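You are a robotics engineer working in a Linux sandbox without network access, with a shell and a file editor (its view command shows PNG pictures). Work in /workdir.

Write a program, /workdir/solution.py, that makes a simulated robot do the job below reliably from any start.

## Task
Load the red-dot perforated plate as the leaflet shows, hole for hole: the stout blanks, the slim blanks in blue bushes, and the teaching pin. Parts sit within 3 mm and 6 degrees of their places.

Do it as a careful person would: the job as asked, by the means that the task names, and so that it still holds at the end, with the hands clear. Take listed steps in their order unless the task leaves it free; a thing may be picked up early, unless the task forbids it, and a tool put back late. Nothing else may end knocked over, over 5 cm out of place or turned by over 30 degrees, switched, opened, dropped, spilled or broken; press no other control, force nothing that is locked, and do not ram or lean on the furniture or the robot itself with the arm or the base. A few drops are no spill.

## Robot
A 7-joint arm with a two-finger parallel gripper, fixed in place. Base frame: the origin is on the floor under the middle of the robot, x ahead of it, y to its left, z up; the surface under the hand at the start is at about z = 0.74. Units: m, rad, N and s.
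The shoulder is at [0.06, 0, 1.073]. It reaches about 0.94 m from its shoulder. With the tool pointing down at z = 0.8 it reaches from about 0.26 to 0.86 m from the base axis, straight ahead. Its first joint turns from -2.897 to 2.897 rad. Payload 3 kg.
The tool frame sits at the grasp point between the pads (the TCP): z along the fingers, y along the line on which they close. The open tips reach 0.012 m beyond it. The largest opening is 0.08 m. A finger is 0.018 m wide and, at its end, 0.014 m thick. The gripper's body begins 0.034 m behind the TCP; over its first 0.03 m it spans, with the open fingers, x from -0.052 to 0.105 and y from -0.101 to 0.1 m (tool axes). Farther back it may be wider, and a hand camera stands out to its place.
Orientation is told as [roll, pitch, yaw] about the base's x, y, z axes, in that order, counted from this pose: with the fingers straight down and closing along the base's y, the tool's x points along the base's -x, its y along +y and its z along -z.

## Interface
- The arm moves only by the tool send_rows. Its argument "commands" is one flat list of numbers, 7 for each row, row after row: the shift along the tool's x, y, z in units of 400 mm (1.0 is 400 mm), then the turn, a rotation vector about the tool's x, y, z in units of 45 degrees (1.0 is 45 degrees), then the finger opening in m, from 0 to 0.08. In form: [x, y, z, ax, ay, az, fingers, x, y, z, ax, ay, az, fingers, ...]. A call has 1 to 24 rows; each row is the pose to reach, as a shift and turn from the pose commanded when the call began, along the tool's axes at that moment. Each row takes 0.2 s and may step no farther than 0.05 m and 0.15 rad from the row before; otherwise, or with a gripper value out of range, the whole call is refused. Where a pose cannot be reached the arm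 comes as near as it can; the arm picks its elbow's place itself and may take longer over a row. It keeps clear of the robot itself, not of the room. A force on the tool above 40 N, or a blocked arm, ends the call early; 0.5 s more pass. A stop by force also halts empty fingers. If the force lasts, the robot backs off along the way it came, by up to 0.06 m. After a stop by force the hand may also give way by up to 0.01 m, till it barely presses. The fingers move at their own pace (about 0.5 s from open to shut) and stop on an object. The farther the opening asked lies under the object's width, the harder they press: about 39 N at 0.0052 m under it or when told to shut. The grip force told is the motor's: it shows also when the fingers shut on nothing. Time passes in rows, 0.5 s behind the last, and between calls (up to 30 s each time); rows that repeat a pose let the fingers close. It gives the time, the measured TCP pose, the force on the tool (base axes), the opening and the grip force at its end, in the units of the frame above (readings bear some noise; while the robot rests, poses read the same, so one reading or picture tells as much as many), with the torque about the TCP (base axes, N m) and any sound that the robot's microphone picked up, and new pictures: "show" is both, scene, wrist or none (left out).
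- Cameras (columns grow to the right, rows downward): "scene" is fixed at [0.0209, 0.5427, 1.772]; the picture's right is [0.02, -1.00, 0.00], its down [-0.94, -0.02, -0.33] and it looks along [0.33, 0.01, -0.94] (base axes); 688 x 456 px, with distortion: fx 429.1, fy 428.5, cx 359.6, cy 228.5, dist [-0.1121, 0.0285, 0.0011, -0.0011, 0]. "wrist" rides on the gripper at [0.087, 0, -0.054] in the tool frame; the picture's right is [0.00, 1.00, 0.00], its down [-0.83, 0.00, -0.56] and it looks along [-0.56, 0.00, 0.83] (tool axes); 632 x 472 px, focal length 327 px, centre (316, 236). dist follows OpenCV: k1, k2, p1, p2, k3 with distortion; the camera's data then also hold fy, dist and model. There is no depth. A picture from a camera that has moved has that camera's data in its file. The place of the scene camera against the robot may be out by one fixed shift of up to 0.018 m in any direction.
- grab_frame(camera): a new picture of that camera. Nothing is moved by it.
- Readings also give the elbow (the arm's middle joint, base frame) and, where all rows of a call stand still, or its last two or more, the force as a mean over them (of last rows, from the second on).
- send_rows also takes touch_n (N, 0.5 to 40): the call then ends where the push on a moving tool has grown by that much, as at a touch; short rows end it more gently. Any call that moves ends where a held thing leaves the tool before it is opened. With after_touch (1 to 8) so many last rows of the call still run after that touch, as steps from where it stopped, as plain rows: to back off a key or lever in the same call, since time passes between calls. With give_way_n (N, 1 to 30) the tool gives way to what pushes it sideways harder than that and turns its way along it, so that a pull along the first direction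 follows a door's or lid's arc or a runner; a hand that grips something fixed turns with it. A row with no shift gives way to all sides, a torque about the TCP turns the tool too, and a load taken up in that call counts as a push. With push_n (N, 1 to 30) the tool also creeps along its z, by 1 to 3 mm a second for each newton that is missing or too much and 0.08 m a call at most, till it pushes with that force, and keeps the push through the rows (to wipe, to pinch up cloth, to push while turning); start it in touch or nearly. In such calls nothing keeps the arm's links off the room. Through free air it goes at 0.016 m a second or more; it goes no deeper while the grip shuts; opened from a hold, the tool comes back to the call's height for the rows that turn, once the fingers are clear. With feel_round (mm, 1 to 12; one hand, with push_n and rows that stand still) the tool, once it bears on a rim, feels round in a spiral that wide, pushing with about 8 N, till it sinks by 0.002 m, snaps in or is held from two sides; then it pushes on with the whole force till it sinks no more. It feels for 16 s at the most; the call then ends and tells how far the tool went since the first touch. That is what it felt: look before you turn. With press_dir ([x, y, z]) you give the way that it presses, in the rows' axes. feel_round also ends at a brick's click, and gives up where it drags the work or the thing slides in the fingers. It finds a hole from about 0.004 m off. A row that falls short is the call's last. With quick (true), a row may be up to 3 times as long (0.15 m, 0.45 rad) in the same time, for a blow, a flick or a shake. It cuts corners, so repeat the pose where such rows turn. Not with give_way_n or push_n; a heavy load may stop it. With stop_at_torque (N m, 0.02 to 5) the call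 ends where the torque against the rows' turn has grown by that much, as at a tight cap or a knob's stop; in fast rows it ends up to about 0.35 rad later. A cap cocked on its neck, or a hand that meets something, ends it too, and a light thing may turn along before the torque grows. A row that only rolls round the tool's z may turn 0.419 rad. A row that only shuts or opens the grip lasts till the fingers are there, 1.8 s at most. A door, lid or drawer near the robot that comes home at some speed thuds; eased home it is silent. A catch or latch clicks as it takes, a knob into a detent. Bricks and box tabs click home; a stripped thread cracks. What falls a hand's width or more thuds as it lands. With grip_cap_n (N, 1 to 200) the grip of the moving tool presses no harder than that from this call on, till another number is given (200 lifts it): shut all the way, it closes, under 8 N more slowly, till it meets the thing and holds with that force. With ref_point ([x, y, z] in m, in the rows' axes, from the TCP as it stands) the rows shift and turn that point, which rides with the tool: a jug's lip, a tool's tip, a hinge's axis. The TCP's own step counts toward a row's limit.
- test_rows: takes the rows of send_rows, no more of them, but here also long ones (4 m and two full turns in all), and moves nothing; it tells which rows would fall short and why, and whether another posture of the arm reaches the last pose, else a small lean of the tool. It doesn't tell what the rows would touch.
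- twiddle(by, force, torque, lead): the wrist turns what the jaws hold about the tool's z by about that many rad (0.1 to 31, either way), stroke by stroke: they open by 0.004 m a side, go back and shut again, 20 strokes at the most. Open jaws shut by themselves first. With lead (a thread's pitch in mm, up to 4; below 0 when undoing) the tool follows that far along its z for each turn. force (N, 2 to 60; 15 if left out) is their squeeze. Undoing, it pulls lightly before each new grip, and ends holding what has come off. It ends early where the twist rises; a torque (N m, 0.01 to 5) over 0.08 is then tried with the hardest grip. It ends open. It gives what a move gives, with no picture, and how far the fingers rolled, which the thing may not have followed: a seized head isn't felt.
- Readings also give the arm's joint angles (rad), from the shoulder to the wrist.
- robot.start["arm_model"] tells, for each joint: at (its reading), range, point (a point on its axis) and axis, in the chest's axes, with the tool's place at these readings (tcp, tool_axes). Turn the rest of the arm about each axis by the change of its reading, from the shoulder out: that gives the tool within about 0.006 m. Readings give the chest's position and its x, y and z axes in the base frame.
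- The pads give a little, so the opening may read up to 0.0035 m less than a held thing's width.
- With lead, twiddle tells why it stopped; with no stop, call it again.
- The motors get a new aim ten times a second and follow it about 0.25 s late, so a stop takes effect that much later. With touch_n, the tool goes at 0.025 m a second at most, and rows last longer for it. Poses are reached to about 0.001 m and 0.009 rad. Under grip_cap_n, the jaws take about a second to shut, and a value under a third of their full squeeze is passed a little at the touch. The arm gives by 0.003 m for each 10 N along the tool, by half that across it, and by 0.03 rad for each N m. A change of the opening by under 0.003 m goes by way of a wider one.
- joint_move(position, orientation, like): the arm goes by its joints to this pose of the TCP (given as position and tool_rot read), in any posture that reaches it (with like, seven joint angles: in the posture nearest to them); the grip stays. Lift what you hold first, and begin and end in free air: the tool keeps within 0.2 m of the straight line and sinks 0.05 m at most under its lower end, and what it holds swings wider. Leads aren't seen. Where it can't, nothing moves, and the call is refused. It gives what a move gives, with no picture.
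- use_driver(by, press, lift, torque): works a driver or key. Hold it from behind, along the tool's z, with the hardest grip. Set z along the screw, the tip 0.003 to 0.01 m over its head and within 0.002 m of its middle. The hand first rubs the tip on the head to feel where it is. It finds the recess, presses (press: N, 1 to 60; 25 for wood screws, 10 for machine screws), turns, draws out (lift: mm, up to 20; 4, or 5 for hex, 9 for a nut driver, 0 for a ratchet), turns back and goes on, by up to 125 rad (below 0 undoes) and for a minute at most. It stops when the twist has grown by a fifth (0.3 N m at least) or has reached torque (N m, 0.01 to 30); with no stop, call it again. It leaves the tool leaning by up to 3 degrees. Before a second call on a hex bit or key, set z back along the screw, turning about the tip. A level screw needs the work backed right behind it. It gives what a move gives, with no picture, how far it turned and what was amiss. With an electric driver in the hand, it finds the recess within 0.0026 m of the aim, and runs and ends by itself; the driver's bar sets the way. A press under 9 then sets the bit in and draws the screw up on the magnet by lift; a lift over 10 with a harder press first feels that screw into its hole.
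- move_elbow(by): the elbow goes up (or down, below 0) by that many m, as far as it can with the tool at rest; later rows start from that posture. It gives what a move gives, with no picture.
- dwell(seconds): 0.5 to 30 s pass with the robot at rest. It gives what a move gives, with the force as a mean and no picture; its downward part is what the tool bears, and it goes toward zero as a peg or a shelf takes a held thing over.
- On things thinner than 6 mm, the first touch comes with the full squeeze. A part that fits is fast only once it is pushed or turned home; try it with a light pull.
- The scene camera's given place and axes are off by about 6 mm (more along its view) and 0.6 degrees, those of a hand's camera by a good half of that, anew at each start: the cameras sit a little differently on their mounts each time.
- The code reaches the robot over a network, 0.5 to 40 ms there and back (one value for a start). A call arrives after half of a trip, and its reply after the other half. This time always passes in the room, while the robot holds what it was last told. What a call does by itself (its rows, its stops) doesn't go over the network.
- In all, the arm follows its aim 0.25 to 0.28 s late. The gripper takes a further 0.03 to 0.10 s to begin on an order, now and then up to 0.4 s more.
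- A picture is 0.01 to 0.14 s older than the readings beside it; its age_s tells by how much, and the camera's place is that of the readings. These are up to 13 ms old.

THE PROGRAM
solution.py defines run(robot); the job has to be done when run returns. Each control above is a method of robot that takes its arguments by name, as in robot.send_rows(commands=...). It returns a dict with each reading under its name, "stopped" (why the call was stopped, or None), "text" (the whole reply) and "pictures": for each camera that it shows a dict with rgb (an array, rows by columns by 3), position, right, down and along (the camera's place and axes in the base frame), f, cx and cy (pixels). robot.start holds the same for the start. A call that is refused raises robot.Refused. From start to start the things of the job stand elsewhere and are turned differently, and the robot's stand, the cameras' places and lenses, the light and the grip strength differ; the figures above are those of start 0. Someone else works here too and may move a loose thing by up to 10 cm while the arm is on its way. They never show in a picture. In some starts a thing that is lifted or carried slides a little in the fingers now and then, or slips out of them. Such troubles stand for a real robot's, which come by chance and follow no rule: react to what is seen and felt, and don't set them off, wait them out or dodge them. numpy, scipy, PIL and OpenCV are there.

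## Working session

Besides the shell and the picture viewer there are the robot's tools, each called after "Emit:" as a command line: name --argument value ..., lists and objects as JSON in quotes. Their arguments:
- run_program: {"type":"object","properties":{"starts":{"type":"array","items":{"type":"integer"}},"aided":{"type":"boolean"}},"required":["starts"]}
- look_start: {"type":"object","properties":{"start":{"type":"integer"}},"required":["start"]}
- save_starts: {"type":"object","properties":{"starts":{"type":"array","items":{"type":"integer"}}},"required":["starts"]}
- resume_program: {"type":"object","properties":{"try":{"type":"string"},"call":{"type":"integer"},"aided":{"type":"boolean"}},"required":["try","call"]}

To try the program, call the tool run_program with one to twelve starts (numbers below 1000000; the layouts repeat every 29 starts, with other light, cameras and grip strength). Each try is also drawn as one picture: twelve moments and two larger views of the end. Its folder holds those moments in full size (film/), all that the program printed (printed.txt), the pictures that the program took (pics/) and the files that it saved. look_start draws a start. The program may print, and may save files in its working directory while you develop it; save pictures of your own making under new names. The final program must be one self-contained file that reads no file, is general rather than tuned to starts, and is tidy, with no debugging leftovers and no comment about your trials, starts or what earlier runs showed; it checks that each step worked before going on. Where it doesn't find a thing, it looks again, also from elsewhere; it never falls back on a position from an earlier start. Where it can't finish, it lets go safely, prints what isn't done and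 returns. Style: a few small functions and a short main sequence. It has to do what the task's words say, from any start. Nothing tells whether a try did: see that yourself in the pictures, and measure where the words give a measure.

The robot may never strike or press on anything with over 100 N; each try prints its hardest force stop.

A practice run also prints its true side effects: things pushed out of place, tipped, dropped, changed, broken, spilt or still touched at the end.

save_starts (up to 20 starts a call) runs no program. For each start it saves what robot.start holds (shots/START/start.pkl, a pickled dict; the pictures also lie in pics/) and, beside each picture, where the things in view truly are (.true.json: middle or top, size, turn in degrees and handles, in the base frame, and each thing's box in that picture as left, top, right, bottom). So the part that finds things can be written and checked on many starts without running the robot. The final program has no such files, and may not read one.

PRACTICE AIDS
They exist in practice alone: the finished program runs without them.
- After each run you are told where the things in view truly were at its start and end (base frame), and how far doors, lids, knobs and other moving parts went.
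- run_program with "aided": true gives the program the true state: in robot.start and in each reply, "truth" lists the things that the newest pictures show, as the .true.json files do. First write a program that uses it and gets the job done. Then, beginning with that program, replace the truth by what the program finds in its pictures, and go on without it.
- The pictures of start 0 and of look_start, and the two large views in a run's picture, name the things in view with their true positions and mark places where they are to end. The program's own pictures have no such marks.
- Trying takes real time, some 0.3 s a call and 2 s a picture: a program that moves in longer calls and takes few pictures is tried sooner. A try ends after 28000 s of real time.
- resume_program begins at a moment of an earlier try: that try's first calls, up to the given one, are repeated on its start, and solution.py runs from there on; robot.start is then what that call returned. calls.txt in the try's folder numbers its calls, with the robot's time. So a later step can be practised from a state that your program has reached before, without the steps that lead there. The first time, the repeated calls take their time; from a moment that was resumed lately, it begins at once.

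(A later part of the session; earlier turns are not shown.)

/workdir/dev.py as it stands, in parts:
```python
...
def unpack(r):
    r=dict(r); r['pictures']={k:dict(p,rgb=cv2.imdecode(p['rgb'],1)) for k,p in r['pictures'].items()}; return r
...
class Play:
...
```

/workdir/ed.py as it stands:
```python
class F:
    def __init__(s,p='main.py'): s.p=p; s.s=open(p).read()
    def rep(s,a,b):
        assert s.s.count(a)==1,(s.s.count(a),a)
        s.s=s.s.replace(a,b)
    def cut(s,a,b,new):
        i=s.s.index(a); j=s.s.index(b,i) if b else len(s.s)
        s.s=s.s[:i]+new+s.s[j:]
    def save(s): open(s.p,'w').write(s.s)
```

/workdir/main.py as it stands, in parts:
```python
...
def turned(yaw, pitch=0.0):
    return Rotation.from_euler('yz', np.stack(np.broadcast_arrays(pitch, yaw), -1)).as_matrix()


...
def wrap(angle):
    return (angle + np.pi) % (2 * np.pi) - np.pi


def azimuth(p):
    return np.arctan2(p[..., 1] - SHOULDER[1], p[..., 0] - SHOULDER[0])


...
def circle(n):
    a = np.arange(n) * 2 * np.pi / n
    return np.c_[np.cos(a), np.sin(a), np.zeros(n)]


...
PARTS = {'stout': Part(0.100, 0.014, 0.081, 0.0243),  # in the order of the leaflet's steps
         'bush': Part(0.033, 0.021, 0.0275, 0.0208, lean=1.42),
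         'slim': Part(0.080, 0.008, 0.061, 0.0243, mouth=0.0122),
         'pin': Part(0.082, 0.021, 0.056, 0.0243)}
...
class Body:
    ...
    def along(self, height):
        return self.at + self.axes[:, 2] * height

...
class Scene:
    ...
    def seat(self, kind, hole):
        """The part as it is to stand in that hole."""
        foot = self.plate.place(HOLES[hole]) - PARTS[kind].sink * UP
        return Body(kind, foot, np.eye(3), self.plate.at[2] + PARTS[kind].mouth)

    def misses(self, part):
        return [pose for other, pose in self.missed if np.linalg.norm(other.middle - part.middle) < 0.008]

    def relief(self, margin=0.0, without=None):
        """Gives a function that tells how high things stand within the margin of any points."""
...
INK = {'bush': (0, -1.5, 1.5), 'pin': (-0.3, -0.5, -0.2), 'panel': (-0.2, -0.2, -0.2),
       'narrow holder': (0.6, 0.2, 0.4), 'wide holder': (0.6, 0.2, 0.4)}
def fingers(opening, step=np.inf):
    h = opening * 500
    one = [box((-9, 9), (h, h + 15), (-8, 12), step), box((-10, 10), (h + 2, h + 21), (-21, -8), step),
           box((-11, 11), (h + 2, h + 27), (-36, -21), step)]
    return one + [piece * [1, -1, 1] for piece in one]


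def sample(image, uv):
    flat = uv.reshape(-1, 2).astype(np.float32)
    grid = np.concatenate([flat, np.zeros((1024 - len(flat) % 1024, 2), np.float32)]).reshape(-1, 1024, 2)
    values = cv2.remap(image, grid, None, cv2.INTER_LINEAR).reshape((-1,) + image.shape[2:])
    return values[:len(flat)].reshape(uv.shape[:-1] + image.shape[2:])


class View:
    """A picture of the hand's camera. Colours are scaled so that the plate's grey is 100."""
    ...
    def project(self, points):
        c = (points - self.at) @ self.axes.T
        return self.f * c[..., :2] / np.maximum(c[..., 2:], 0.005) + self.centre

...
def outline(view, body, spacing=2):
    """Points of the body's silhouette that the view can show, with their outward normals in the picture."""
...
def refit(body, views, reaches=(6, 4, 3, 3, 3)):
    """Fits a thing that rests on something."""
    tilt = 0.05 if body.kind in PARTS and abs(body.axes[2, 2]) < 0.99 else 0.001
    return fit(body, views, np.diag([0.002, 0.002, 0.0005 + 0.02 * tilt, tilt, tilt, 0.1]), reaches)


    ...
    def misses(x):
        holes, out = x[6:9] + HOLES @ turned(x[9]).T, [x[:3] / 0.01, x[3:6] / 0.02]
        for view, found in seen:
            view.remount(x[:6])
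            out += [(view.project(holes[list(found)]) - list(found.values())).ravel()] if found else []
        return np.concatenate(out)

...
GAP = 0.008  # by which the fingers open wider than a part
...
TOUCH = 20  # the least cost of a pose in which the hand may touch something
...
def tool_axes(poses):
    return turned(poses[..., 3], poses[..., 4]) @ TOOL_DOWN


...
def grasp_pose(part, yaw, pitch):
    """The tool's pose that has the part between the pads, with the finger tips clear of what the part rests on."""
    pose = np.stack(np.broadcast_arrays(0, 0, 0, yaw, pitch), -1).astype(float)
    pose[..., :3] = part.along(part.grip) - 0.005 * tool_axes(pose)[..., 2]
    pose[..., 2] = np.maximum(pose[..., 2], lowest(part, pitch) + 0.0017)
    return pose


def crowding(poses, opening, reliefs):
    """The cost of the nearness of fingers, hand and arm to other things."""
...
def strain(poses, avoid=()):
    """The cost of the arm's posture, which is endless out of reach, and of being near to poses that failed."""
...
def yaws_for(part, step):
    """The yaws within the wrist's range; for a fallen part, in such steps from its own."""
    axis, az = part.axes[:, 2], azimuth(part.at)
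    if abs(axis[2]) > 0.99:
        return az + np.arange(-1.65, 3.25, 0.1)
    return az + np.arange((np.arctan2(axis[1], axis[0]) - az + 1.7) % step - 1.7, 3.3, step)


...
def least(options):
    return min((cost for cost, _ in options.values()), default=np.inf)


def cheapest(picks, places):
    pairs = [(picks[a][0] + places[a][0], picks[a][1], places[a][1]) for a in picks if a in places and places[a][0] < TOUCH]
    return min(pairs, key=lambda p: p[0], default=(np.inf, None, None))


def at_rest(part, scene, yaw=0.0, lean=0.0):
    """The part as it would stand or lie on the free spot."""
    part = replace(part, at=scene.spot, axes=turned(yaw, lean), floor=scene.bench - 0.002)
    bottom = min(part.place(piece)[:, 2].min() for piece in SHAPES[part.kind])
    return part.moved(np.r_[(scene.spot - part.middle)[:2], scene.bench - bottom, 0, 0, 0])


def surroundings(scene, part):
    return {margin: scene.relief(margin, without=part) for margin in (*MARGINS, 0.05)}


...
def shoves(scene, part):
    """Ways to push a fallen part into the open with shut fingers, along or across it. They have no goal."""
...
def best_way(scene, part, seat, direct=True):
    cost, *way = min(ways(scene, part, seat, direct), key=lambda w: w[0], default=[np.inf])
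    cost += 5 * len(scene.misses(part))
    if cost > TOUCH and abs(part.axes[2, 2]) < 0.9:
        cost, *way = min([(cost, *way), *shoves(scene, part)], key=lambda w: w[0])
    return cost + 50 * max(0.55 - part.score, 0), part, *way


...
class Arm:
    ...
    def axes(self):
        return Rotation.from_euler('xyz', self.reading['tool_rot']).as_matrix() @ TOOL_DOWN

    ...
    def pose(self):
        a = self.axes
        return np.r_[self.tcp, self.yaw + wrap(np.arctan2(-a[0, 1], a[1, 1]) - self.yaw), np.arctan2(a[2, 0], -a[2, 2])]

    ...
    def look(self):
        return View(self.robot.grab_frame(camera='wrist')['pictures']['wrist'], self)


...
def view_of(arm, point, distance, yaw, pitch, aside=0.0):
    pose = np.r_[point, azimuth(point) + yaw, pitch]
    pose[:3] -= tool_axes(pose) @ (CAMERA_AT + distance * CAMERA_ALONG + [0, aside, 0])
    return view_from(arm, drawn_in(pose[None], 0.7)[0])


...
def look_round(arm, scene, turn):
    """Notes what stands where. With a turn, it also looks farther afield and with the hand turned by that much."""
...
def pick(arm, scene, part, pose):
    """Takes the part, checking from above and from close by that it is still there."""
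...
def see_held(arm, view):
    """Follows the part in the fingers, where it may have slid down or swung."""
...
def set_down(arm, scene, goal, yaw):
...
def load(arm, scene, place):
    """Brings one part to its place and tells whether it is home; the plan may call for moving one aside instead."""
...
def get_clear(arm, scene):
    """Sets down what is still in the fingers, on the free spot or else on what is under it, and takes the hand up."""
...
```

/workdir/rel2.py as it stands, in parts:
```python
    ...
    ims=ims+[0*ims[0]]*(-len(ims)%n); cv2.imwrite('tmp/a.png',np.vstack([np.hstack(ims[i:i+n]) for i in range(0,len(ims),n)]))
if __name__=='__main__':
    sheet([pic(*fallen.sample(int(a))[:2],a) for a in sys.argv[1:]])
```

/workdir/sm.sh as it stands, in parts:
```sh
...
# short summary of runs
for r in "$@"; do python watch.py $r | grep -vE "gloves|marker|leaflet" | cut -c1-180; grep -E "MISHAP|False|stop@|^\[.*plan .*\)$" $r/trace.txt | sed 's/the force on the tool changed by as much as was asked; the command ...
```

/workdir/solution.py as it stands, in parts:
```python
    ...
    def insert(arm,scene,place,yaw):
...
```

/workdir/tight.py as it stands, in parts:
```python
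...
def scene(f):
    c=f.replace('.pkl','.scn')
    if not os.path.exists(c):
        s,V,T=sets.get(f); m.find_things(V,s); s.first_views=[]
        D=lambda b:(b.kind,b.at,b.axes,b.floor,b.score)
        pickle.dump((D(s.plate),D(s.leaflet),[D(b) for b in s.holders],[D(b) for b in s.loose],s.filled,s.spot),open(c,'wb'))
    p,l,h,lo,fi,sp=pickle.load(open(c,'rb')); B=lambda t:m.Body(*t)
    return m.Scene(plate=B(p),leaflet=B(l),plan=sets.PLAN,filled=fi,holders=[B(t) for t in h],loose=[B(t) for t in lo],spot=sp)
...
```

View /workdir/tmp/a.png

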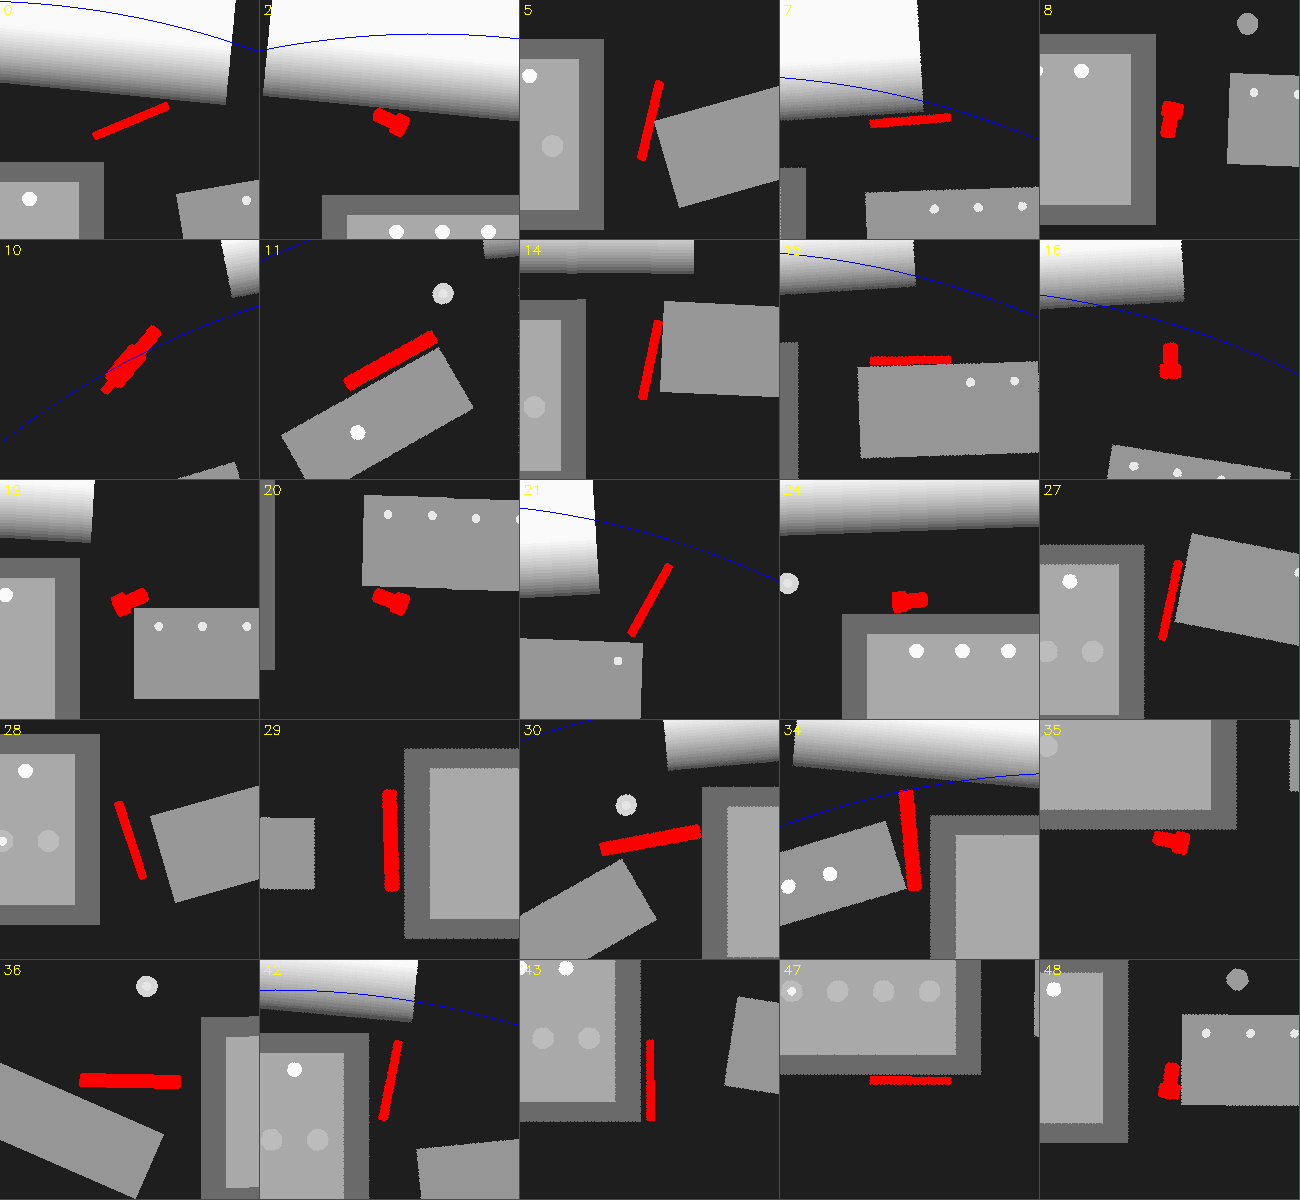

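```bash
cd /workdir; cat > t23.py <<'EOF'
import sys,time,numpy as np,main as m,fallen
from main import *
HARD=[0,2,5,7,8,10,11,14,15,16,19,20,21,24,27,28,29,30,34,35,36,42,43,47,48,49,52,55,56,57,58,59,62,64,70,71,73,76,77,81,84,86,89,92,94,95,96,97,99,100]
def graspcost(part,reliefs,skews):
    P=PARTS[part.kind]; best=np.inf
    flipped = replace(part, at=part.along(P.length), axes=part.axes * [1, -1, -1])
    for sk in skews:
        op=P.width/np.cos(sk)+0.018*abs(np.tan(sk))+GAP; poses=[]
        az=azimuth(part.at); h=np.arctan2(part.axes[1,2],part.axes[0,2])+sk
        yaws=az+np.arange((h-az+1.7)%np.pi-1.7,3.3,np.pi); yaw,pitch=(v.ravel() for v in np.meshgrid(yaws,np.arange(-0.9,0.91,0.15)))
        for end in [part]+[flipped]*(part.kind not in INK):
            for d in (0,0.15,0.3): poses.append(grasp_pose(replace(end,reach_down=d*P.length),yaw,pitch))
        poses=np.concatenate(poses); c=strain(poses); poses,c=poses[c<99],c[c<99]
        if len(poses): best=min(best,(c+crowding(poses,op,reliefs)).min())
        if best<10: break
    return best
def shov(scene,part,skews,moves):
    usual, reliefs, all_things = PARTS[part.kind], surroundings(scene, part), surroundings(scene, None)
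    choices = yaws_for(part, np.pi / 2), np.linspace(-0.6, 0.6, 5), (-0.01,-0.006, 0, 0.006,0.01), (0.016, 0.03)
    yaw, pitch, aside, back = (values.ravel() for values in np.meshgrid(*choices))
    for share, turn in moves:
        ahead, left, _ = turned(np.arctan2(part.axes[1, 2], part.axes[0, 2]) + turn).T
        contacts = grasp_pose(replace(part, reach_down=usual.grip - share * usual.length), yaw, pitch)
        contacts[:, :3] += np.outer(aside, left)
        starts = contacts - np.outer(back, np.r_[ahead, 0, 0])
        cost = strain(starts) + crowding(starts, 0, all_things)
        for far in np.arange(0.01, 0.22, 0.015):
            moved, ends = part.moved(np.r_[far * ahead, 0, 0, 0]), contacts + np.r_[(far - 0.01) * ahead, 0, 0]
            core, free = moved.along(np.linspace(0, usual.length, 9)[:, None]), cost < TOUCH
            if not free.any() or (core[:, 2] < reliefs[0.001](core)).any(): break
            cost[free] = np.maximum(cost[free], strain(ends[free]) + crowding(ends[free], 0, reliefs))
            if cost.min()<TOUCH and graspcost(moved,reliefs,skews)<TOUCH: return 1
    return 0
LEN=[(end, end * np.pi + skew) for end in (0, 1) for skew in (-0.15, 0, 0.15)]
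SIDE=[(share, side * np.pi / 2) for share in (0.1, 0.9) for side in (-1, 1)]
SK=(0,0.35,-0.35,0.7,-0.7)
if __name__=='__main__':
  for seed in HARD[int(sys.argv[1])::2]:
    s,part,place=fallen.sample(seed); R=surroundings(s,part)
    print(seed,part.kind,int(graspcost(part,R,[0])<TOUCH),int(graspcost(part,R,SK[:3])<TOUCH),int(graspcost(part,R,SK)<TOUCH),shov(s,part,[0],LEN),shov(s,part,[0],SIDE),shov(s,part,SK,LEN),flush=True)
EOF
(python t23.py 0 > tmp/f1.txt 2>&1 & python t23.py 1 > tmp/f2.txt 2>&1; wait); echo "seed kind plain skew.35 skew.7 len side len+skew"; sort -n tmp/f1.txt tmp/f2.txt | paste - - - | column -t
```

```text
seed kind plain skew.35 skew.7 len side len+skewbash: column: command not found
```

```bash
cd /workdir; sort -n tmp/f1.txt tmp/f2.txt | paste - - - - ; cat tmp/f1.txt tmp/f2.txt | awk '{n++; a+=$3; b+=$4; c+=$5; l+=($3||$6); s+=($3||$7); ls+=($3||$6||$7); kl+=($5||$8); all+=($5||$8||$7)} END{print n,"plain",a,"sk.35",b,"sk.7",c,"len",l,"side",s,"len+side",ls,"skew+len",kl,"all",all}'
```

```text
0 slim 0 0 1 0 0 0	2 bush 0 0 0 0 0 0	5 slim 0 1 1 1 1 1	7 slim 0 0 0 0 0 0
8 bush 0 0 0 1 0 1	10 pin 0 1 1 0 0 0	11 stout 0 0 0 0 0 0	14 slim 0 0 0 0 0 1
15 slim 0 0 0 0 0 0	16 bush 0 1 1 0 0 0	19 bush 0 0 1 0 0 1	20 bush 0 0 0 1 0 1
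21 slim 0 1 1 0 0 0	24 bush 0 0 0 0 0 0	27 slim 0 0 0 0 0 0	28 slim 0 0 1 1 1 1
29 stout 0 0 0 1 0 1	30 stout 0 0 1 0 0 0	34 stout 0 0 0 0 0 0	35 bush 0 0 0 1 0 1
36 stout 0 1 1 0 1 1	42 slim 0 0 0 0 0 0	43 slim 0 0 0 1 0 1	47 slim 0 0 0 1 0 1
48 bush 0 0 0 1 0 1	49 bush 0 1 1 1 1 1	52 slim 0 0 1 0 0 0	55 slim 0 0 1 0 0 0
56 slim 0 1 1 1 0 1	57 slim 0 1 1 0 0 0	58 bush 0 0 0 1 0 1	59 slim 0 0 0 0 0 0
62 slim 0 1 1 0 1 1	64 pin 0 1 1 0 0 0	70 bush 0 0 0 0 0 0	71 bush 0 0 1 0 0 0
73 bush 0 0 0 1 0 1	76 slim 0 0 0 0 0 0	77 slim 0 0 0 1 0 1	81 bush 0 0 0 0 0 0
84 slim 0 0 0 1 0 1	86 slim 0 0 1 1 0 1	89 bush 0 0 0 1 0 1	92 slim 0 0 0 1 0 1
94 stout 0 1 1 0 0 1	95 bush 0 0 1 1 1 1	96 slim 0 1 1 1 1 1	97 slim 0 0 0 0 0 0
99 bush 0 0 1 0 1 0	100 slim 0 0 0 0 0 0		
50 plain 0 sk.35 12 sk.7 22 len 20 side 8 len+side 23 skew+len 36 all 36
```

```bash
cd /workdir; cat > t24.py <<'EOF'
from ed import F
f=F()
f.cut("SHOVES = [(end","\n\ndef tool_axes","SKEWS = (0, 0.35, -0.35, 0.7, -0.7)  # at which the fingers may close on a lying part, which then swings in line\n")
f.rep('''    @property
    def middle(self):
        return self.along(PARTS[self.kind].length / 2) if self.kind in PARTS else self.at
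''','''    @property
    def middle(self):
        return self.along(PARTS[self.kind].length / 2) if self.kind in PARTS else self.at

    @property
    def core(self):
        return self.along(np.arange(0, PARTS[self.kind].length, 0.004)[:, None])

    @property
    def fallen(self):
        return abs(self.axes[2, 2]) < 0.9

    @property
    def heading(self):
        return np.arctan2(self.axes[1, 2], self.axes[0, 2])
''')
f.rep('''    first, second = (t.along(np.arange(0, PARTS[t.kind].length, 0.004)[:, None]) for t in (a, b))
    return np.linalg.norm(first[:, None] - second, axis=2).min()''','''    return np.linalg.norm(a.core[:, None] - b.core, axis=2).min()''')
f.cut('def yaws_for(','def least(','''def yaws_for(part, step, skew=0.0):
    """The yaws within the wrist's range; for a part that leans, in such steps from its heading."""
    az = azimuth(part.at)
    if abs(part.axes[2, 2]) > 0.99:
        return az + np.arange(-1.65, 3.25, 0.1)
    return az + np.arange((part.heading + skew - az + 1.7) % step - 1.7, 3.3, step)


def opening_for(part, yaw):
    askew = abs(part.axes[:, 2] @ turned(yaw)[:, 1])
    return (PARTS[part.kind].width + 0.018 * askew) / np.sqrt(1 - askew ** 2) + GAP


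def swings_free(part, skew, relief):
    """Whether a part lies flat, with room to turn so far about the place where it is gripped."""
    pivot = part.along(part.grip)
    swept = pivot + (part.core - pivot) @ turned(-skew * np.arange(0.2, 1.1, 0.1))
    return abs(part.axes[2, 2]) < 0.2 and (swept[..., 2] > relief(swept)).all()


def grasps(part, reliefs, avoid=(), skews=(0,)):
    """For each angle between tool and part, in steps of 5 degrees: the cost and the pose of its cheapest grasp."""
    axis, usual, found = part.axes[:, 2], PARTS[part.kind], []
    for skew in (s for s in skews if s == 0 or swings_free(part, s, reliefs[0.003 if usual.width < 0.01 else 0.006])):
        yaws = yaws_for(part, np.pi, skew)
        lean = np.arctan2(axis[0] * np.cos(yaws) + axis[1] * np.sin(yaws), axis[2])
        pitches = wrap(lean[:, None] + np.radians(np.arange(0, 360, 5)))
        k, angles = np.nonzero(abs(pitches) < 1.0)
        poses = grasp_pose(part, yaws[k], pitches[k, angles])
        cost, z = strain(poses, avoid) + 10 * abs(skew), tool_axes(poses)[..., 2]
        behind = np.maximum(*(((poses[:, :3] - part.along(h)) * z).sum(1) for h in (0, usual.length)))
        keep = (cost < np.inf) & (behind < 0.027)
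        found += zip(angles[keep], cost[keep] + crowding(poses[keep], opening_for(part, yaws[0]), reliefs), poses[keep])
    return {angle: (cost, pose) for angle, cost, pose in sorted(found, key=lambda grasp: -grasp[1])}


''')
f.cut('def ways(scene','    homes = grasps(','''def either_end(part):
    """The part, and also the other way round if it has fallen and is alike at both ends."""
    flipped = replace(part, at=part.along(PARTS[part.kind].length), axes=part.axes * [1, -1, -1])
    return [part, flipped] if part.fallen and part.kind not in INK else [part]


def ways(scene, part, seat, direct):
    """Ways to bring the part toward the seat: cost, the part as it is taken, both poses, and the goal."""
    reliefs, usual, best = surroundings(scene, part), PARTS[part.kind], np.inf
''')
f.rep("[0, 0.15, 0.3] if abs(part.axes[2, 2]) < 0.9 else [0]","[0, 0.15, 0.3] if part.fallen else [0]")
f.rep("for end in ends):","for end in either_end(part)):")
f.rep("grasps(way, reliefs, scene.misses(part)), 2","grasps(way, reliefs, scene.misses(part), SKEWS), 2")
f.cut('def shoves(','def best_way(','''def shoves(scene, part):
    """Ways to push a fallen part lengthwise into the open with shut fingers. They have no goal."""
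    usual, reliefs, all_things = PARTS[part.kind], surroundings(scene, part), surroundings(scene, None)
    choices = yaws_for(part, np.pi / 2), np.linspace(-0.6, 0.6, 5), np.linspace(-0.01, 0.01, 9), (0.02, 0.03)
    yaw, pitch, aside, back = (values.ravel() for values in np.meshgrid(*choices))
    for end, veer in product((0, 1), (-0.15, 0, 0.15)):
        ahead, left, _ = turned(part.heading + end * np.pi + veer).T
        contacts = grasp_pose(replace(part, reach_down=usual.grip - end * usual.length), yaw, pitch)
        contacts[:, :3] += np.outer(aside, left)
        bite = np.einsum('ni,nij->nj', part.along(end * usual.length) - contacts[:, :3], tool_axes(contacts))
        graze = 2000 * np.linalg.norm((abs(bite) - [0.009, 0.015, 0.012]).clip(0), axis=1)
        starts = contacts - np.outer(back, np.r_[ahead, 0, 0])
        cost = np.where(graze < 3, strain(starts, scene.misses(part)) + crowding(starts, 0, all_things), np.inf)
        for far in np.arange(0.01, 0.22, 0.015):
            moved, ends = part.moved(np.r_[far * ahead, 0, 0, 0]), contacts + np.r_[(far - 0.01) * ahead, 0, 0]
            free = cost < TOUCH
            if not free.any() or (moved.core[:, 2] < reliefs[0.001](moved.core)).any():
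                break
            cost[free] = np.maximum(cost[free], strain(ends[free]) + crowding(ends[free], 0, reliefs))
            best, then = (cost + graze).argmin(), min(least(grasps(way, reliefs)) for way in either_end(moved))
            yield 6 + 20 * far + cost[best] + graze[best] + 1.5 * then, part, starts[best], ends[best], None


''')
f.rep("if cost > TOUCH and abs(part.axes[2, 2]) < 0.9:","if cost > TOUCH and part.fallen:")
f.rep("arm.opening, views = PARTS[part.kind].width + GAP, []","arm.opening, views = opening_for(part, pose[3]), []")
f.rep("from dataclasses import dataclass, field, replace\n","from dataclasses import dataclass, field, replace\nfrom itertools import product\n")
f.save()
EOF
python t24.py; cat > t25.py <<'EOF'
import sys,time,numpy as np,main as m,fallen,t23,pickle
for seed in t23.HARD[int(sys.argv[1])::2]:
    s,part,place=fallen.sample(seed); t=time.time(); c,_,way,a,b,goal=(list(m.best_way(s,part,s.seat(*place)))+[None]*4)[:6]
    if a is None: print(seed,part.kind,'none'); continue
    sk=np.degrees(np.arcsin(abs(part.axes[:,2]@m.turned(a[3])[:,1])))
    print(seed,part.kind,'%.0f'%c,'shove %.0f'%(1000*np.linalg.norm(a-b)) if goal is None else 'skew %.0f crowd %.0f'%(sk,m.crowding(a[None],m.opening_for(part,a[3]),m.surroundings(s,part))[0]),'%.0fs'%(time.time()-t),flush=True)
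EOF
(python t25.py 0 > tmp/f1.txt 2>&1 & python t25.py 1 > tmp/f2.txt 2>&1; wait);  sort -n tmp/f1.txt tmp/f2.txt | paste - - - -
```

```text
0 slim 54 skew 0 crowd 48 5s	2 bush 62 skew 0 crowd 59 2s	5 slim 8 shove 30 4s	7 slim 71 skew 40 crowd 56 3s
8 bush 14 shove 165 4s	10 pin 8 skew 20 crowd 0 1s	11 stout 59 skew 0 crowd 53 4s	14 slim 53 skew 0 crowd 49 2s
15 slim 60 skew 0 crowd 54 4s	16 bush 9 skew 20 crowd 0 3s	19 bush 50 skew 0 crowd 45 2s	20 bush 9 shove 105 4s
21 slim 15 skew 40 crowd 1 6s	24 bush 56 skew 0 crowd 53 2s	27 slim 53 skew 0 crowd 50 2s	28 slim 8 shove 105 5s
29 stout 9 shove 110 4s	30 stout 40 skew 0 crowd 32 6s	34 stout 20 shove 30 2s	35 bush 11 shove 105 3s
36 stout 10 skew 20 crowd 0 2s	42 slim 40 skew 0 crowd 34 4s	43 slim 8 shove 75 4s	47 slim 10 shove 105 5s
48 bush 12 shove 75 2s	49 bush 10 skew 20 crowd 1 2s	52 slim 54 skew 0 crowd 48 2s	55 slim 51 skew 0 crowd 45 2s
56 slim 12 skew 20 crowd 1 3s	57 slim 13 skew 20 crowd 0 4s	58 bush 9 shove 135 3s	59 slim none
62 slim 9 skew 20 crowd 0 2s	64 pin 11 skew 20 crowd 1 1s	70 bush 60 skew 0 crowd 54 3s	71 bush 40 skew 0 crowd 35 2s
73 bush 17 shove 45 3s	76 slim none	77 slim 10 shove 50 2s	81 bush 52 skew 40 crowd 37 3s
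84 slim 14 shove 120 4s	86 slim 10 shove 45 4s	89 bush 12 shove 120 2s	92 slim 9 shove 80 3s
94 stout 40 shove 20 3s	95 bush 14 skew 40 crowd 0 3s	96 slim 7 shove 45 4s	97 slim 55 skew 0 crowd 49 3s
99 bush 44 skew 40 crowd 32 2s	100 slim none		
```

```bash
cd /workdir; cat > skewtest.py <<'EOF'
"""development only: skewed grips and lengthwise pushes on parts laid down by the robot"""
import sys; sys.path.insert(0,'/workdir')
import numpy as np, main as m, dev
def job(robot):
    arm, scene = m.Arm(robot), m.Scene()
    m.look_round(arm, scene, 0); spot=scene.spot.copy(); az=m.azimuth(spot)
    def truth(kind,near):
        T=[t for t in robot.grab_frame(camera='wrist')['truth'] if t['name'].startswith({'bush':'red','pin':'tea'}.get(kind,kind))]
        t=min(T,key=lambda t:np.linalg.norm(t['centre']-near)); return np.array(t['centre']),t['tilt'],t['yaw']
    for n,kind in enumerate(KINDS):
        scene.spot=spot+m.turned(az)@[0.0,0.0,0]
        opts=[]
        for part in [p for p in scene.loose if p.kind==kind]:
            Rl=m.surroundings(scene,part); goal=m.at_rest(part,scene,az+0.6,m.PARTS[kind].lean)
            opts.append((*m.cheapest(m.grasps(part,Rl),m.grasps(goal,Rl)),part,goal))
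        cost,pk,pl,part,goal=min(opts,key=lambda o:o[0])
        m.pick(arm,scene,part,pk); scene.loose.remove(part); m.set_down(arm,scene,goal,pl[3]); part=m.replace(goal,score=0.9)
        for skew in (0.35,-0.7,0.7):
            try:
                v=[m.view_of(arm,part.middle,0.2,y,0.1) for y in(0,1.2)]; part=m.refit(part,v,(12,8,6,4,3,3)); Rl=m.surroundings(scene,part)
                goal=m.at_rest(part,scene,az+0.6,m.PARTS[kind].lean)
                cost,pk,pl=m.cheapest(m.grasps(part,Rl,(),(skew,)),m.grasps(goal,Rl))
                dev.say('TEST',kind,skew,dev.B(part),'opening %.4f'%m.opening_for(part,pk[3]),pk)
                m.pick(arm,scene,part,pk); c,tilt,yaw=truth(kind,arm.part.middle); a=(c-arm.part.middle)@arm.part.axes*1000
                m.see_held(arm,arm.look()); dev.say('   true-believed (part axes) mm',a.round(1),'after look',((c-arm.part.middle)@arm.part.axes*1000).round(1),'tilt',tilt,np.degrees(np.arccos(arm.part.axes[2,2])).round(1))
                m.set_down(arm,scene,goal,pl[3]); part=m.replace(goal,score=0.9)
            except m.Mishap as e:
                dev.say('   opening',arm.reading['opening'],arm.reading['force'],arm.reading['moment']); m.get_clear(arm,scene); arm.opening=0.08
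        scene.loose.append(part); spot=spot+m.turned(az)@[0.02,-0.09,0]
KINDS=['stout','pin','slim','bush']
def run(robot):
    import importlib; importlib.reload(m); importlib.reload(dev)
    m.run=job; dev.run(m,robot)
EOF
cp skewtest.py solution.py
```

```text
(no output)
```

Emit:
run_program --starts '[4,11]' --aided true

```text
start 4: the program crashed; ended at 329 s after 190 calls; force stops 0; side effects: none; picture: runs/026_start4/film.png
truly, at the start (base frame, m): stout carbide blank middle [0.622, 0.242, 0.796], turned 120.0 degrees; stout carbide blank middle [0.644, 0.204, 0.796], turned 120.0 degrees; stout carbide blank middle [0.665, 0.165, 0.796], turned 120.0 degrees; teaching pin middle [0.791, 0.118, 0.781], turned 115.0 degrees; reducing bush middle [0.654, -0.261, 0.756], turned -149.0 degrees; slim carbide blank middle [0.571, -0.261, 0.786], turned 79.0 degrees; reducing bush middle [0.768, -0.211, 0.756], turned 145.0 degrees; slim carbide blank middle [0.562, -0.304, 0.786], turned 79.0 degrees; reducing bush middle [0.725, -0.252, 0.756], turned -92.0 degrees; slim carbide blank middle [0.554, -0.347, 0.786], turned 79.0 degrees; reducing bush middle [0.736, -0.305, 0.756], turned -37.0 degrees; slim carbide blank middle [0.545, -0.391, 0.786], turned 79.0 degrees; wide blank holder middle [0.532, -0.321, 0.755], turned -101.0 degrees
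truly, at the end (base frame, m): stout carbide blank middle [0.462, 0.155, 0.747], turned 146.0 degrees; stout carbide blank middle [0.644, 0.204, 0.796], turned 120.0 degrees; stout carbide blank middle [0.665, 0.165, 0.796], turned 120.0 degrees; teaching pin middle [0.515, 0.08, 0.75], turned -34.0 degrees; reducing bush middle [0.654, -0.261, 0.756], turned -149.0 degrees; slim carbide blank middle [0.571, -0.261, 0.786], turned 79.0 degrees; reducing bush middle [0.768, -0.211, 0.756], turned 145.0 degrees; slim carbide blank middle [0.562, -0.304, 0.786], turned 79.0 degrees; reducing bush middle [0.725, -0.252, 0.756], turned -92.0 degrees; slim carbide blank middle [0.554, -0.347, 0.786], turned 79.0 degrees; reducing bush middle [0.736, -0.305, 0.756], turned -37.0 degrees; slim carbide blank middle [0.545, -0.391, 0.786], turned 79.0 degrees; narrow blank holder middle [0.633, 0.223, 0.755], turned -60.0 degrees; red-dot perforated plate middle [0.655, -0.065, 0.767], turned -90.0 degrees; wide blank holder middle [0.532, -0.321, 0.755], turned -101.0 degrees; leaflet middle [0.917, -0.14, 0.873], turned -96.0 degrees
Traceback (most recent call last):
  File "solution.py", line 33, in run
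    m.run=job; dev.run(m,robot)
               ~~~~~~~^^^^^^^^^
  File "/workdir/dev.py", line 68, in run
    try: m.run(Rec(robot,log))
         ~~~~~^^^^^^^^^^^^^^^^
  File "solution.py", line 17, in job
    m.pick(arm,scene,part,pk); scene.loose.remove(part); m.set_down(arm,scene,goal,pl[3]); part=m.replace(goal,score=0.9)
    ~~~~~~^^^^^^^^^^^^^^^^^^^
  File "/workdir/dev.py", line 38, in g
    r=f(*a,**k); s=show(r,pre,*a)
  File "/workdir/main.py", line 989, in pick
    arm.opening, views = opening_for(part, pose[3]), []
                                           ~~~~^^^
TypeError: 'NoneType' object is not subscriptable

start 11: the program crashed; ended at 115 s after 55 calls; force stops 0; side effects: none; picture: runs/026_start11/film.png
truly, at the start (base frame, m): stout carbide blank middle [0.378, 0.741, 0.796], turned 121.0 degrees; stout carbide blank middle [0.401, 0.704, 0.796], turned 121.0 degrees; stout carbide blank middle [0.424, 0.666, 0.796], turned 121.0 degrees; teaching pin middle [0.466, 0.803, 0.781], turned 65.0 degrees; reducing bush middle [0.838, 0.361, 0.756], turned -101.0 degrees; slim carbide blank middle [0.684, 0.325, 0.786], turned 126.0 degrees; reducing bush middle [0.804, 0.28, 0.756], turned 57.0 degrees; slim carbide blank middle [0.71, 0.289, 0.786], turned 126.0 degrees; reducing bush middle [0.738, 0.414, 0.756], turned 93.0 degrees; slim carbide blank middle [0.736, 0.253, 0.786], turned 126.0 degrees; reducing bush middle [0.513, 0.24, 0.756], turned 13.0 degrees; slim carbide blank middle [0.762, 0.218, 0.786], turned 126.0 degrees
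truly, at the end (base frame, m): stout carbide blank middle [0.378, 0.741, 0.796], turned 121.0 degrees; stout carbide blank middle [0.401, 0.704, 0.796], turned 121.0 degrees; stout carbide blank middle [0.221, 0.474, 0.747], turned -164.0 degrees; teaching pin middle [0.466, 0.803, 0.781], turned 65.0 degrees; reducing bush middle [0.838, 0.361, 0.756], turned -101.0 degrees; slim carbide blank middle [0.684, 0.325, 0.786], turned 126.0 degrees; reducing bush middle [0.804, 0.28, 0.756], turned 57.0 degrees; slim carbide blank middle [0.71, 0.289, 0.786], turned 126.0 degrees; reducing bush middle [0.738, 0.414, 0.756], turned 93.0 degrees; slim carbide blank middle [0.736, 0.253, 0.786], turned 126.0 degrees; reducing bush middle [0.513, 0.24, 0.756], turned 13.0 degrees; slim carbide blank middle [0.762, 0.218, 0.786], turned 126.0 degrees; red-dot perforated plate middle [0.509, 0.488, 0.767], turned -45.0 degrees; narrow blank holder middle [0.39, 0.722, 0.755], turned -59.0 degrees
Traceback (most recent call last):
  File "solution.py", line 33, in run
    m.run=job; dev.run(m,robot)
               ~~~~~~~^^^^^^^^^
  File "/workdir/dev.py", line 68, in run
    try: m.run(Rec(robot,log))
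         ~~~~~^^^^^^^^^^^^^^^^
  File "solution.py", line 23, in job
    dev.say('TEST',kind,skew,dev.B(part),'opening %.4f'%m.opening_for(part,pk[3]),pk)
                                                                           ~~^^^
TypeError: 'NoneType' object is not subscriptable
```

```bash
cd /workdir; for r in runs/026_start4 runs/026_start11; do sed -n '/find_things/,$p' $r/trace.txt | grep -vE "^    (slim|bush|stout|pin|narrow|wide)" | sed 's/the force on the tool changed by as much as was asked; the commanded pos/touch/' | cut -c1-190; done
```

```text
[34 29.5s] find_things seats 12 empty 12 spot [0.465  0.1586 0.7397]
[44 0.3s] pick held [62.16  0.   57.68] -49.7 open 0.0135 grip 21.6
[46 0.2s] see_held [61.42  0.11 59.58] -49.8 slid 2.0 best [0.48 0.84]
   stop@49 stopped in row 4: touch [0.6, 0.3, -2.9]
TEST stout 0.35 stout(0.4403 0.1140 0.7496 ax 0.56 0.83 0.00 s0.29) opening 0.0295 [ 0.4853  0.1814  0.7548  1.3318 -0.0021]
[60] MISHAP the stout is no longer where it was
   opening 0.0296 [0.2, 0.0, 0.2] [0.0, -0.01, -0.04]
TEST stout -0.7 stout(0.4404 0.1143 0.7502 ax 0.56 0.83 -0.00 s0.33) opening 0.0415 [0.4854 0.1817 0.7551 0.282  0.0014]
[71] MISHAP the stout is no longer where it was
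   opening 0.0419 [-0.9, -0.2, 0.6] [-0.02, -0.01, -0.03]
TEST stout 0.7 stout(0.4403 0.1143 0.7500 ax 0.56 0.83 -0.00 s0.32) opening 0.0415 [0.4853 0.1816 0.7548 1.6817 0.0032]
[87 0.2s] pick held [81.39 -0.    2.36] -93.9 open 0.0137 grip 21.9
[89 0.2s] see_held [80.91 -0.09  2.12] -93.5 slid 0.5 best [0.38 0.38]
   true-believed (part axes) mm [ 0.8  0.  -3.7] after look [ 1.4  0.1 -4.1] tilt 90 93.5
[91 0.2s] see_held [80.57 -0.25  3.32] -93.1 slid 1.3 best [0.31 0.3 ]
   stop@94 stopped in row 7: touch [-0.1, 0.5, -2.6]
[110 0.4s] pick held [42.78 -0.   41.22] -49.8 open 0.0206 grip 22.4
[113 0.2s] see_held [42.92  0.04 42.36] -49.9 slid 1.2 best [0.82 0.83]
   stop@116 stopped in row 5: touch [0.2, -0.7, 0.5]
TEST pin 0.35 pin(0.4958 0.0462 0.7505 ax 0.56 0.83 -0.00 s0.93) opening 0.0369 [0.5274 0.0924 0.7555 1.3219 0.0004]
[133 0.3s] pick held [55.57 -0.    4.7 ] -89.6 open 0.0204 grip 21.6
[135 0.3s] see_held [56.67 -0.28  4.78] -89.9 slid 1.1 best [0.78 0.78]
   true-believed (part axes) mm [ 0.7  0.2 -0.5] after look [0.4 0.5 0.6] tilt 90 89.9
[137 0.3s] see_held [56.76 -0.31  4.31] -90.2 slid 0.5 best [0.79 0.79]
   stop@140 stopped in row 5: touch [-0.1, -0.9, -1.0]
TEST pin -0.7 pin(0.4931 0.0492 0.7497 ax 0.56 0.83 0.00 s0.93) opening 0.0506 [ 0.524   0.0955  0.7549  0.2773 -0.0908]
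[155 0.2s] pick held [56.02 -0.    1.27] -94.1 open 0.0204 grip 21.3
[157 0.3s] see_held [58.81  0.47  2.98] -94.2 slid 3.3 best [0.18 0.38]
   true-believed (part axes) mm [-0.5  0.6 -9.5] after look [-2.4  0.1 -6.8] tilt 90 88.9
[159 0.2s] see_held [59.3   0.54  2.97] -94.3 slid 0.5 best [0.31 0.35]
   stop@162 stopped in row 6: touch [-1.4, -0.5, 0.7]
TEST pin 0.7 pin(0.4901 0.0414 0.7511 ax 0.56 0.83 -0.00 s0.87) opening 0.0506 [0.5215 0.0878 0.7558 1.6752 0.0061]
[181 0.3s] pick held [56.26  0.    4.69] -91.1 open 0.0203 grip 22.0
[183 0.2s] see_held [58.62 -0.13  7.77] -91.0 slid 3.9 best [0.18 0.4 ]
   true-believed (part axes) mm [ 1.2 -0.4 -8.7] after look [-1.9 -0.3 -6.4] tilt 90 91.1
[185 0.3s] see_held [61.75 -0.54  5.7 ] -91.3 slid 3.8 best [0.27 0.46]
   stop@188 stopped in row 5: touch [0.8, -0.6, -2.1]
[34 24.2s] find_things seats 12 empty 12 spot [0.2202 0.474  0.7399]
[44 0.3s] pick held [61.61 -0.   57.33] -50.2 open 0.0135 grip 33.6
[46 0.2s] see_held [61.86  0.31 57.34] -50.3 slid 0.4 best [0.78 0.79]
   stop@49 stopped in row 4: touch [0.2, -0.2, 1.0]
```

```bash
cd /workdir; python - <<'EOF'
import pickle,cv2,numpy as np,dev
ims=[]
for run,idx in (('runs/026_start4',(53,55,58,60,89)),('runs/026_start11',(53,55))):
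    L=pickle.load(open(run+'/log.pkl','rb'))
    g=[i for i in range(50,min(92,len(L))) if L[i][0]=='grab_frame']; print(g)
    for i in (g[:4]+g[-1:] if len(g)>4 else g[-1:]): ims.append(dev.unpack(L[i][2])['pictures']['wrist']['rgb'][...,::-1])
cv2.imwrite('tmp/a.png',cv2.resize(np.vstack([np.hstack(ims[:3]),np.hstack(ims[3:6])]),None,fx=0.75,fy=0.75,interpolation=cv2.INTER_AREA))
EOF
```

```text
[53, 55, 58, 60, 64, 66, 69, 71, 75, 77, 80, 82, 88, 89, 91]
[53, 55]
```

View /workdir/tmp/a.png

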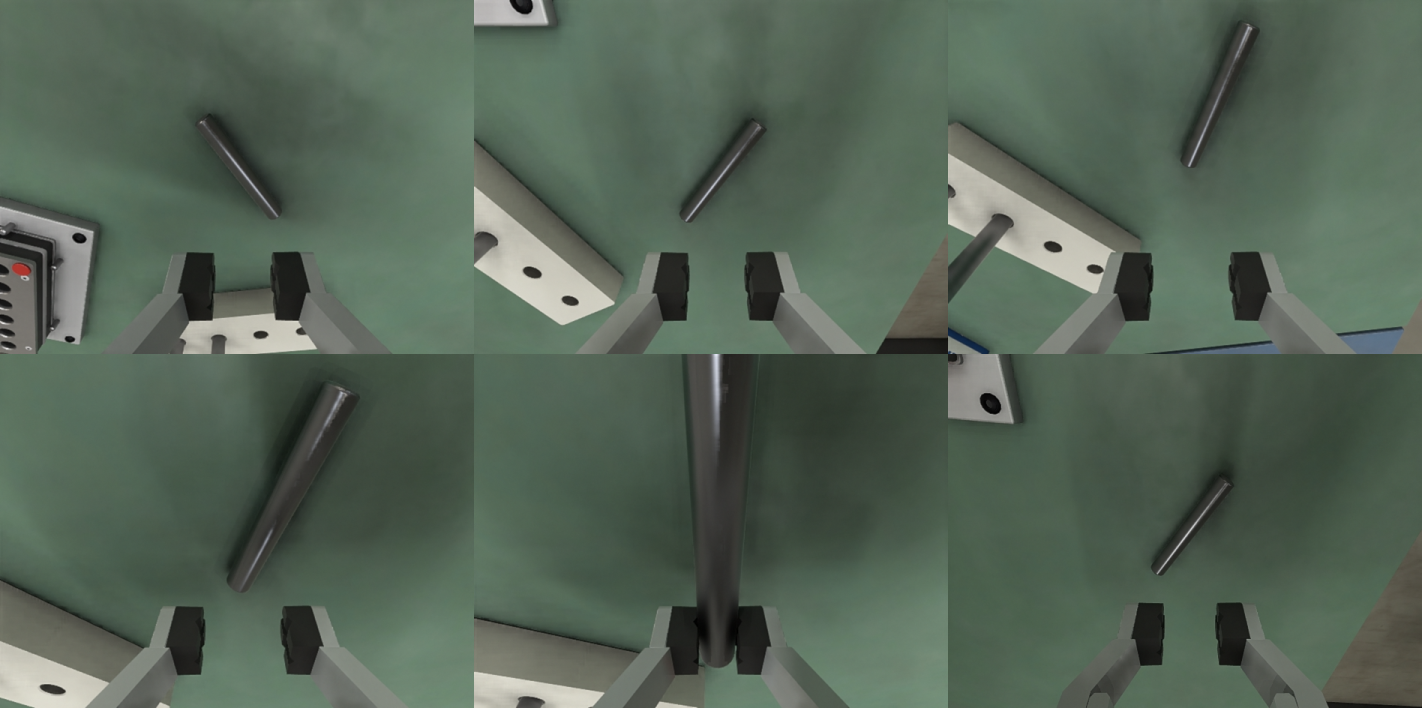

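```bash
cd /workdir; cat > t26.py <<'EOF'
import pickle,cv2,numpy as np,dev,main as m,rounds,sys
np.set_printoptions(precision=4,suppress=True)
def views(run,idx):
    p=dev.Play(run+'/log.pkl'); L=p.log; arm=m.Arm(p); s=m.Scene(); ft=m.find_things; m.find_things=lambda *a:None; m.look_round(arm,s,0); m.find_things=ft
    V=[]
    for i in idx:
        j=i
        while 'position' not in L[j][2]: j-=1
        arm.reading=L[j][2]; V.append(m.View(dev.unpack(L[i][2])['pictures']['wrist'],arm)); V[-1].truth=L[i][2]['truth']
    return V,s
def draw(v,b,zoom=3):
    pts,n=m.outline(v,b,4); uv=v.project(pts); x0,y0=(uv.min(0)-15).clip(0).astype(int); x1,y1=(uv.max(0)+15).astype(int)
    im=np.uint8((v.pixels*v.gain*1.8).clip(0,255))[y0:y1,x0:x1,::-1]; z=440/max(im.shape[:2]); im=cv2.resize(im,None,fx=z,fy=z,interpolation=cv2.INTER_CUBIC)
    for p in uv: cv2.circle(im,tuple(((p-[x0,y0]+0.5)*z).astype(int)),1,(0,0,255),-1)
    out=np.zeros((450,450,3),np.uint8); out[:im.shape[0],:im.shape[1]]=im; return out
if __name__=='__main__':
    V,s=views('runs/026_start4',(53,55,58,60))
    t=[t for t in V[0].truth if t['name'].startswith('stout') and t['tilt']>50][0]; print(t)
    ax=m.turned(np.arctan2(0.83,0.56),np.pi/2); b=m.Body('stout',np.array(t['centre'])-0.05*ax[:,2],ax,0.738)
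    f=m.refit(b,V[:2]); g=m.refit(b,V[:2],(12,8,6,4,3,3)); print(dev.B(b),dev.B(f),dev.B(g),[round(m.refit(b,[v]).score,2) for v in V])
    cv2.imwrite('tmp/a.png',np.vstack([np.hstack([draw(v,x) for v in (V[0],V[1],V[3])]) for x in (b,f)]))
EOF
python t26.py
```

```text
{'name': 'stout carbide blank', 'centre': [0.462, 0.159, 0.747], 'size': [0.014, 0.014, 0.1], 'yaw': 146.0, 'tilt': 90, 'foot_top_z': [0.739, 0.755]}
stout(0.4340 0.1176 0.7470 ax 0.56 0.83 0.00 s0.00) stout(0.4336 0.1187 0.7458 ax 0.57 0.82 0.00 s0.45) stout(0.4417 0.1202 0.7433 ax 0.54 0.84 -0.06 s0.31) [np.float64(0.39), np.float64(0.53), np.float64(0.58), np.float64(0.42)]
```

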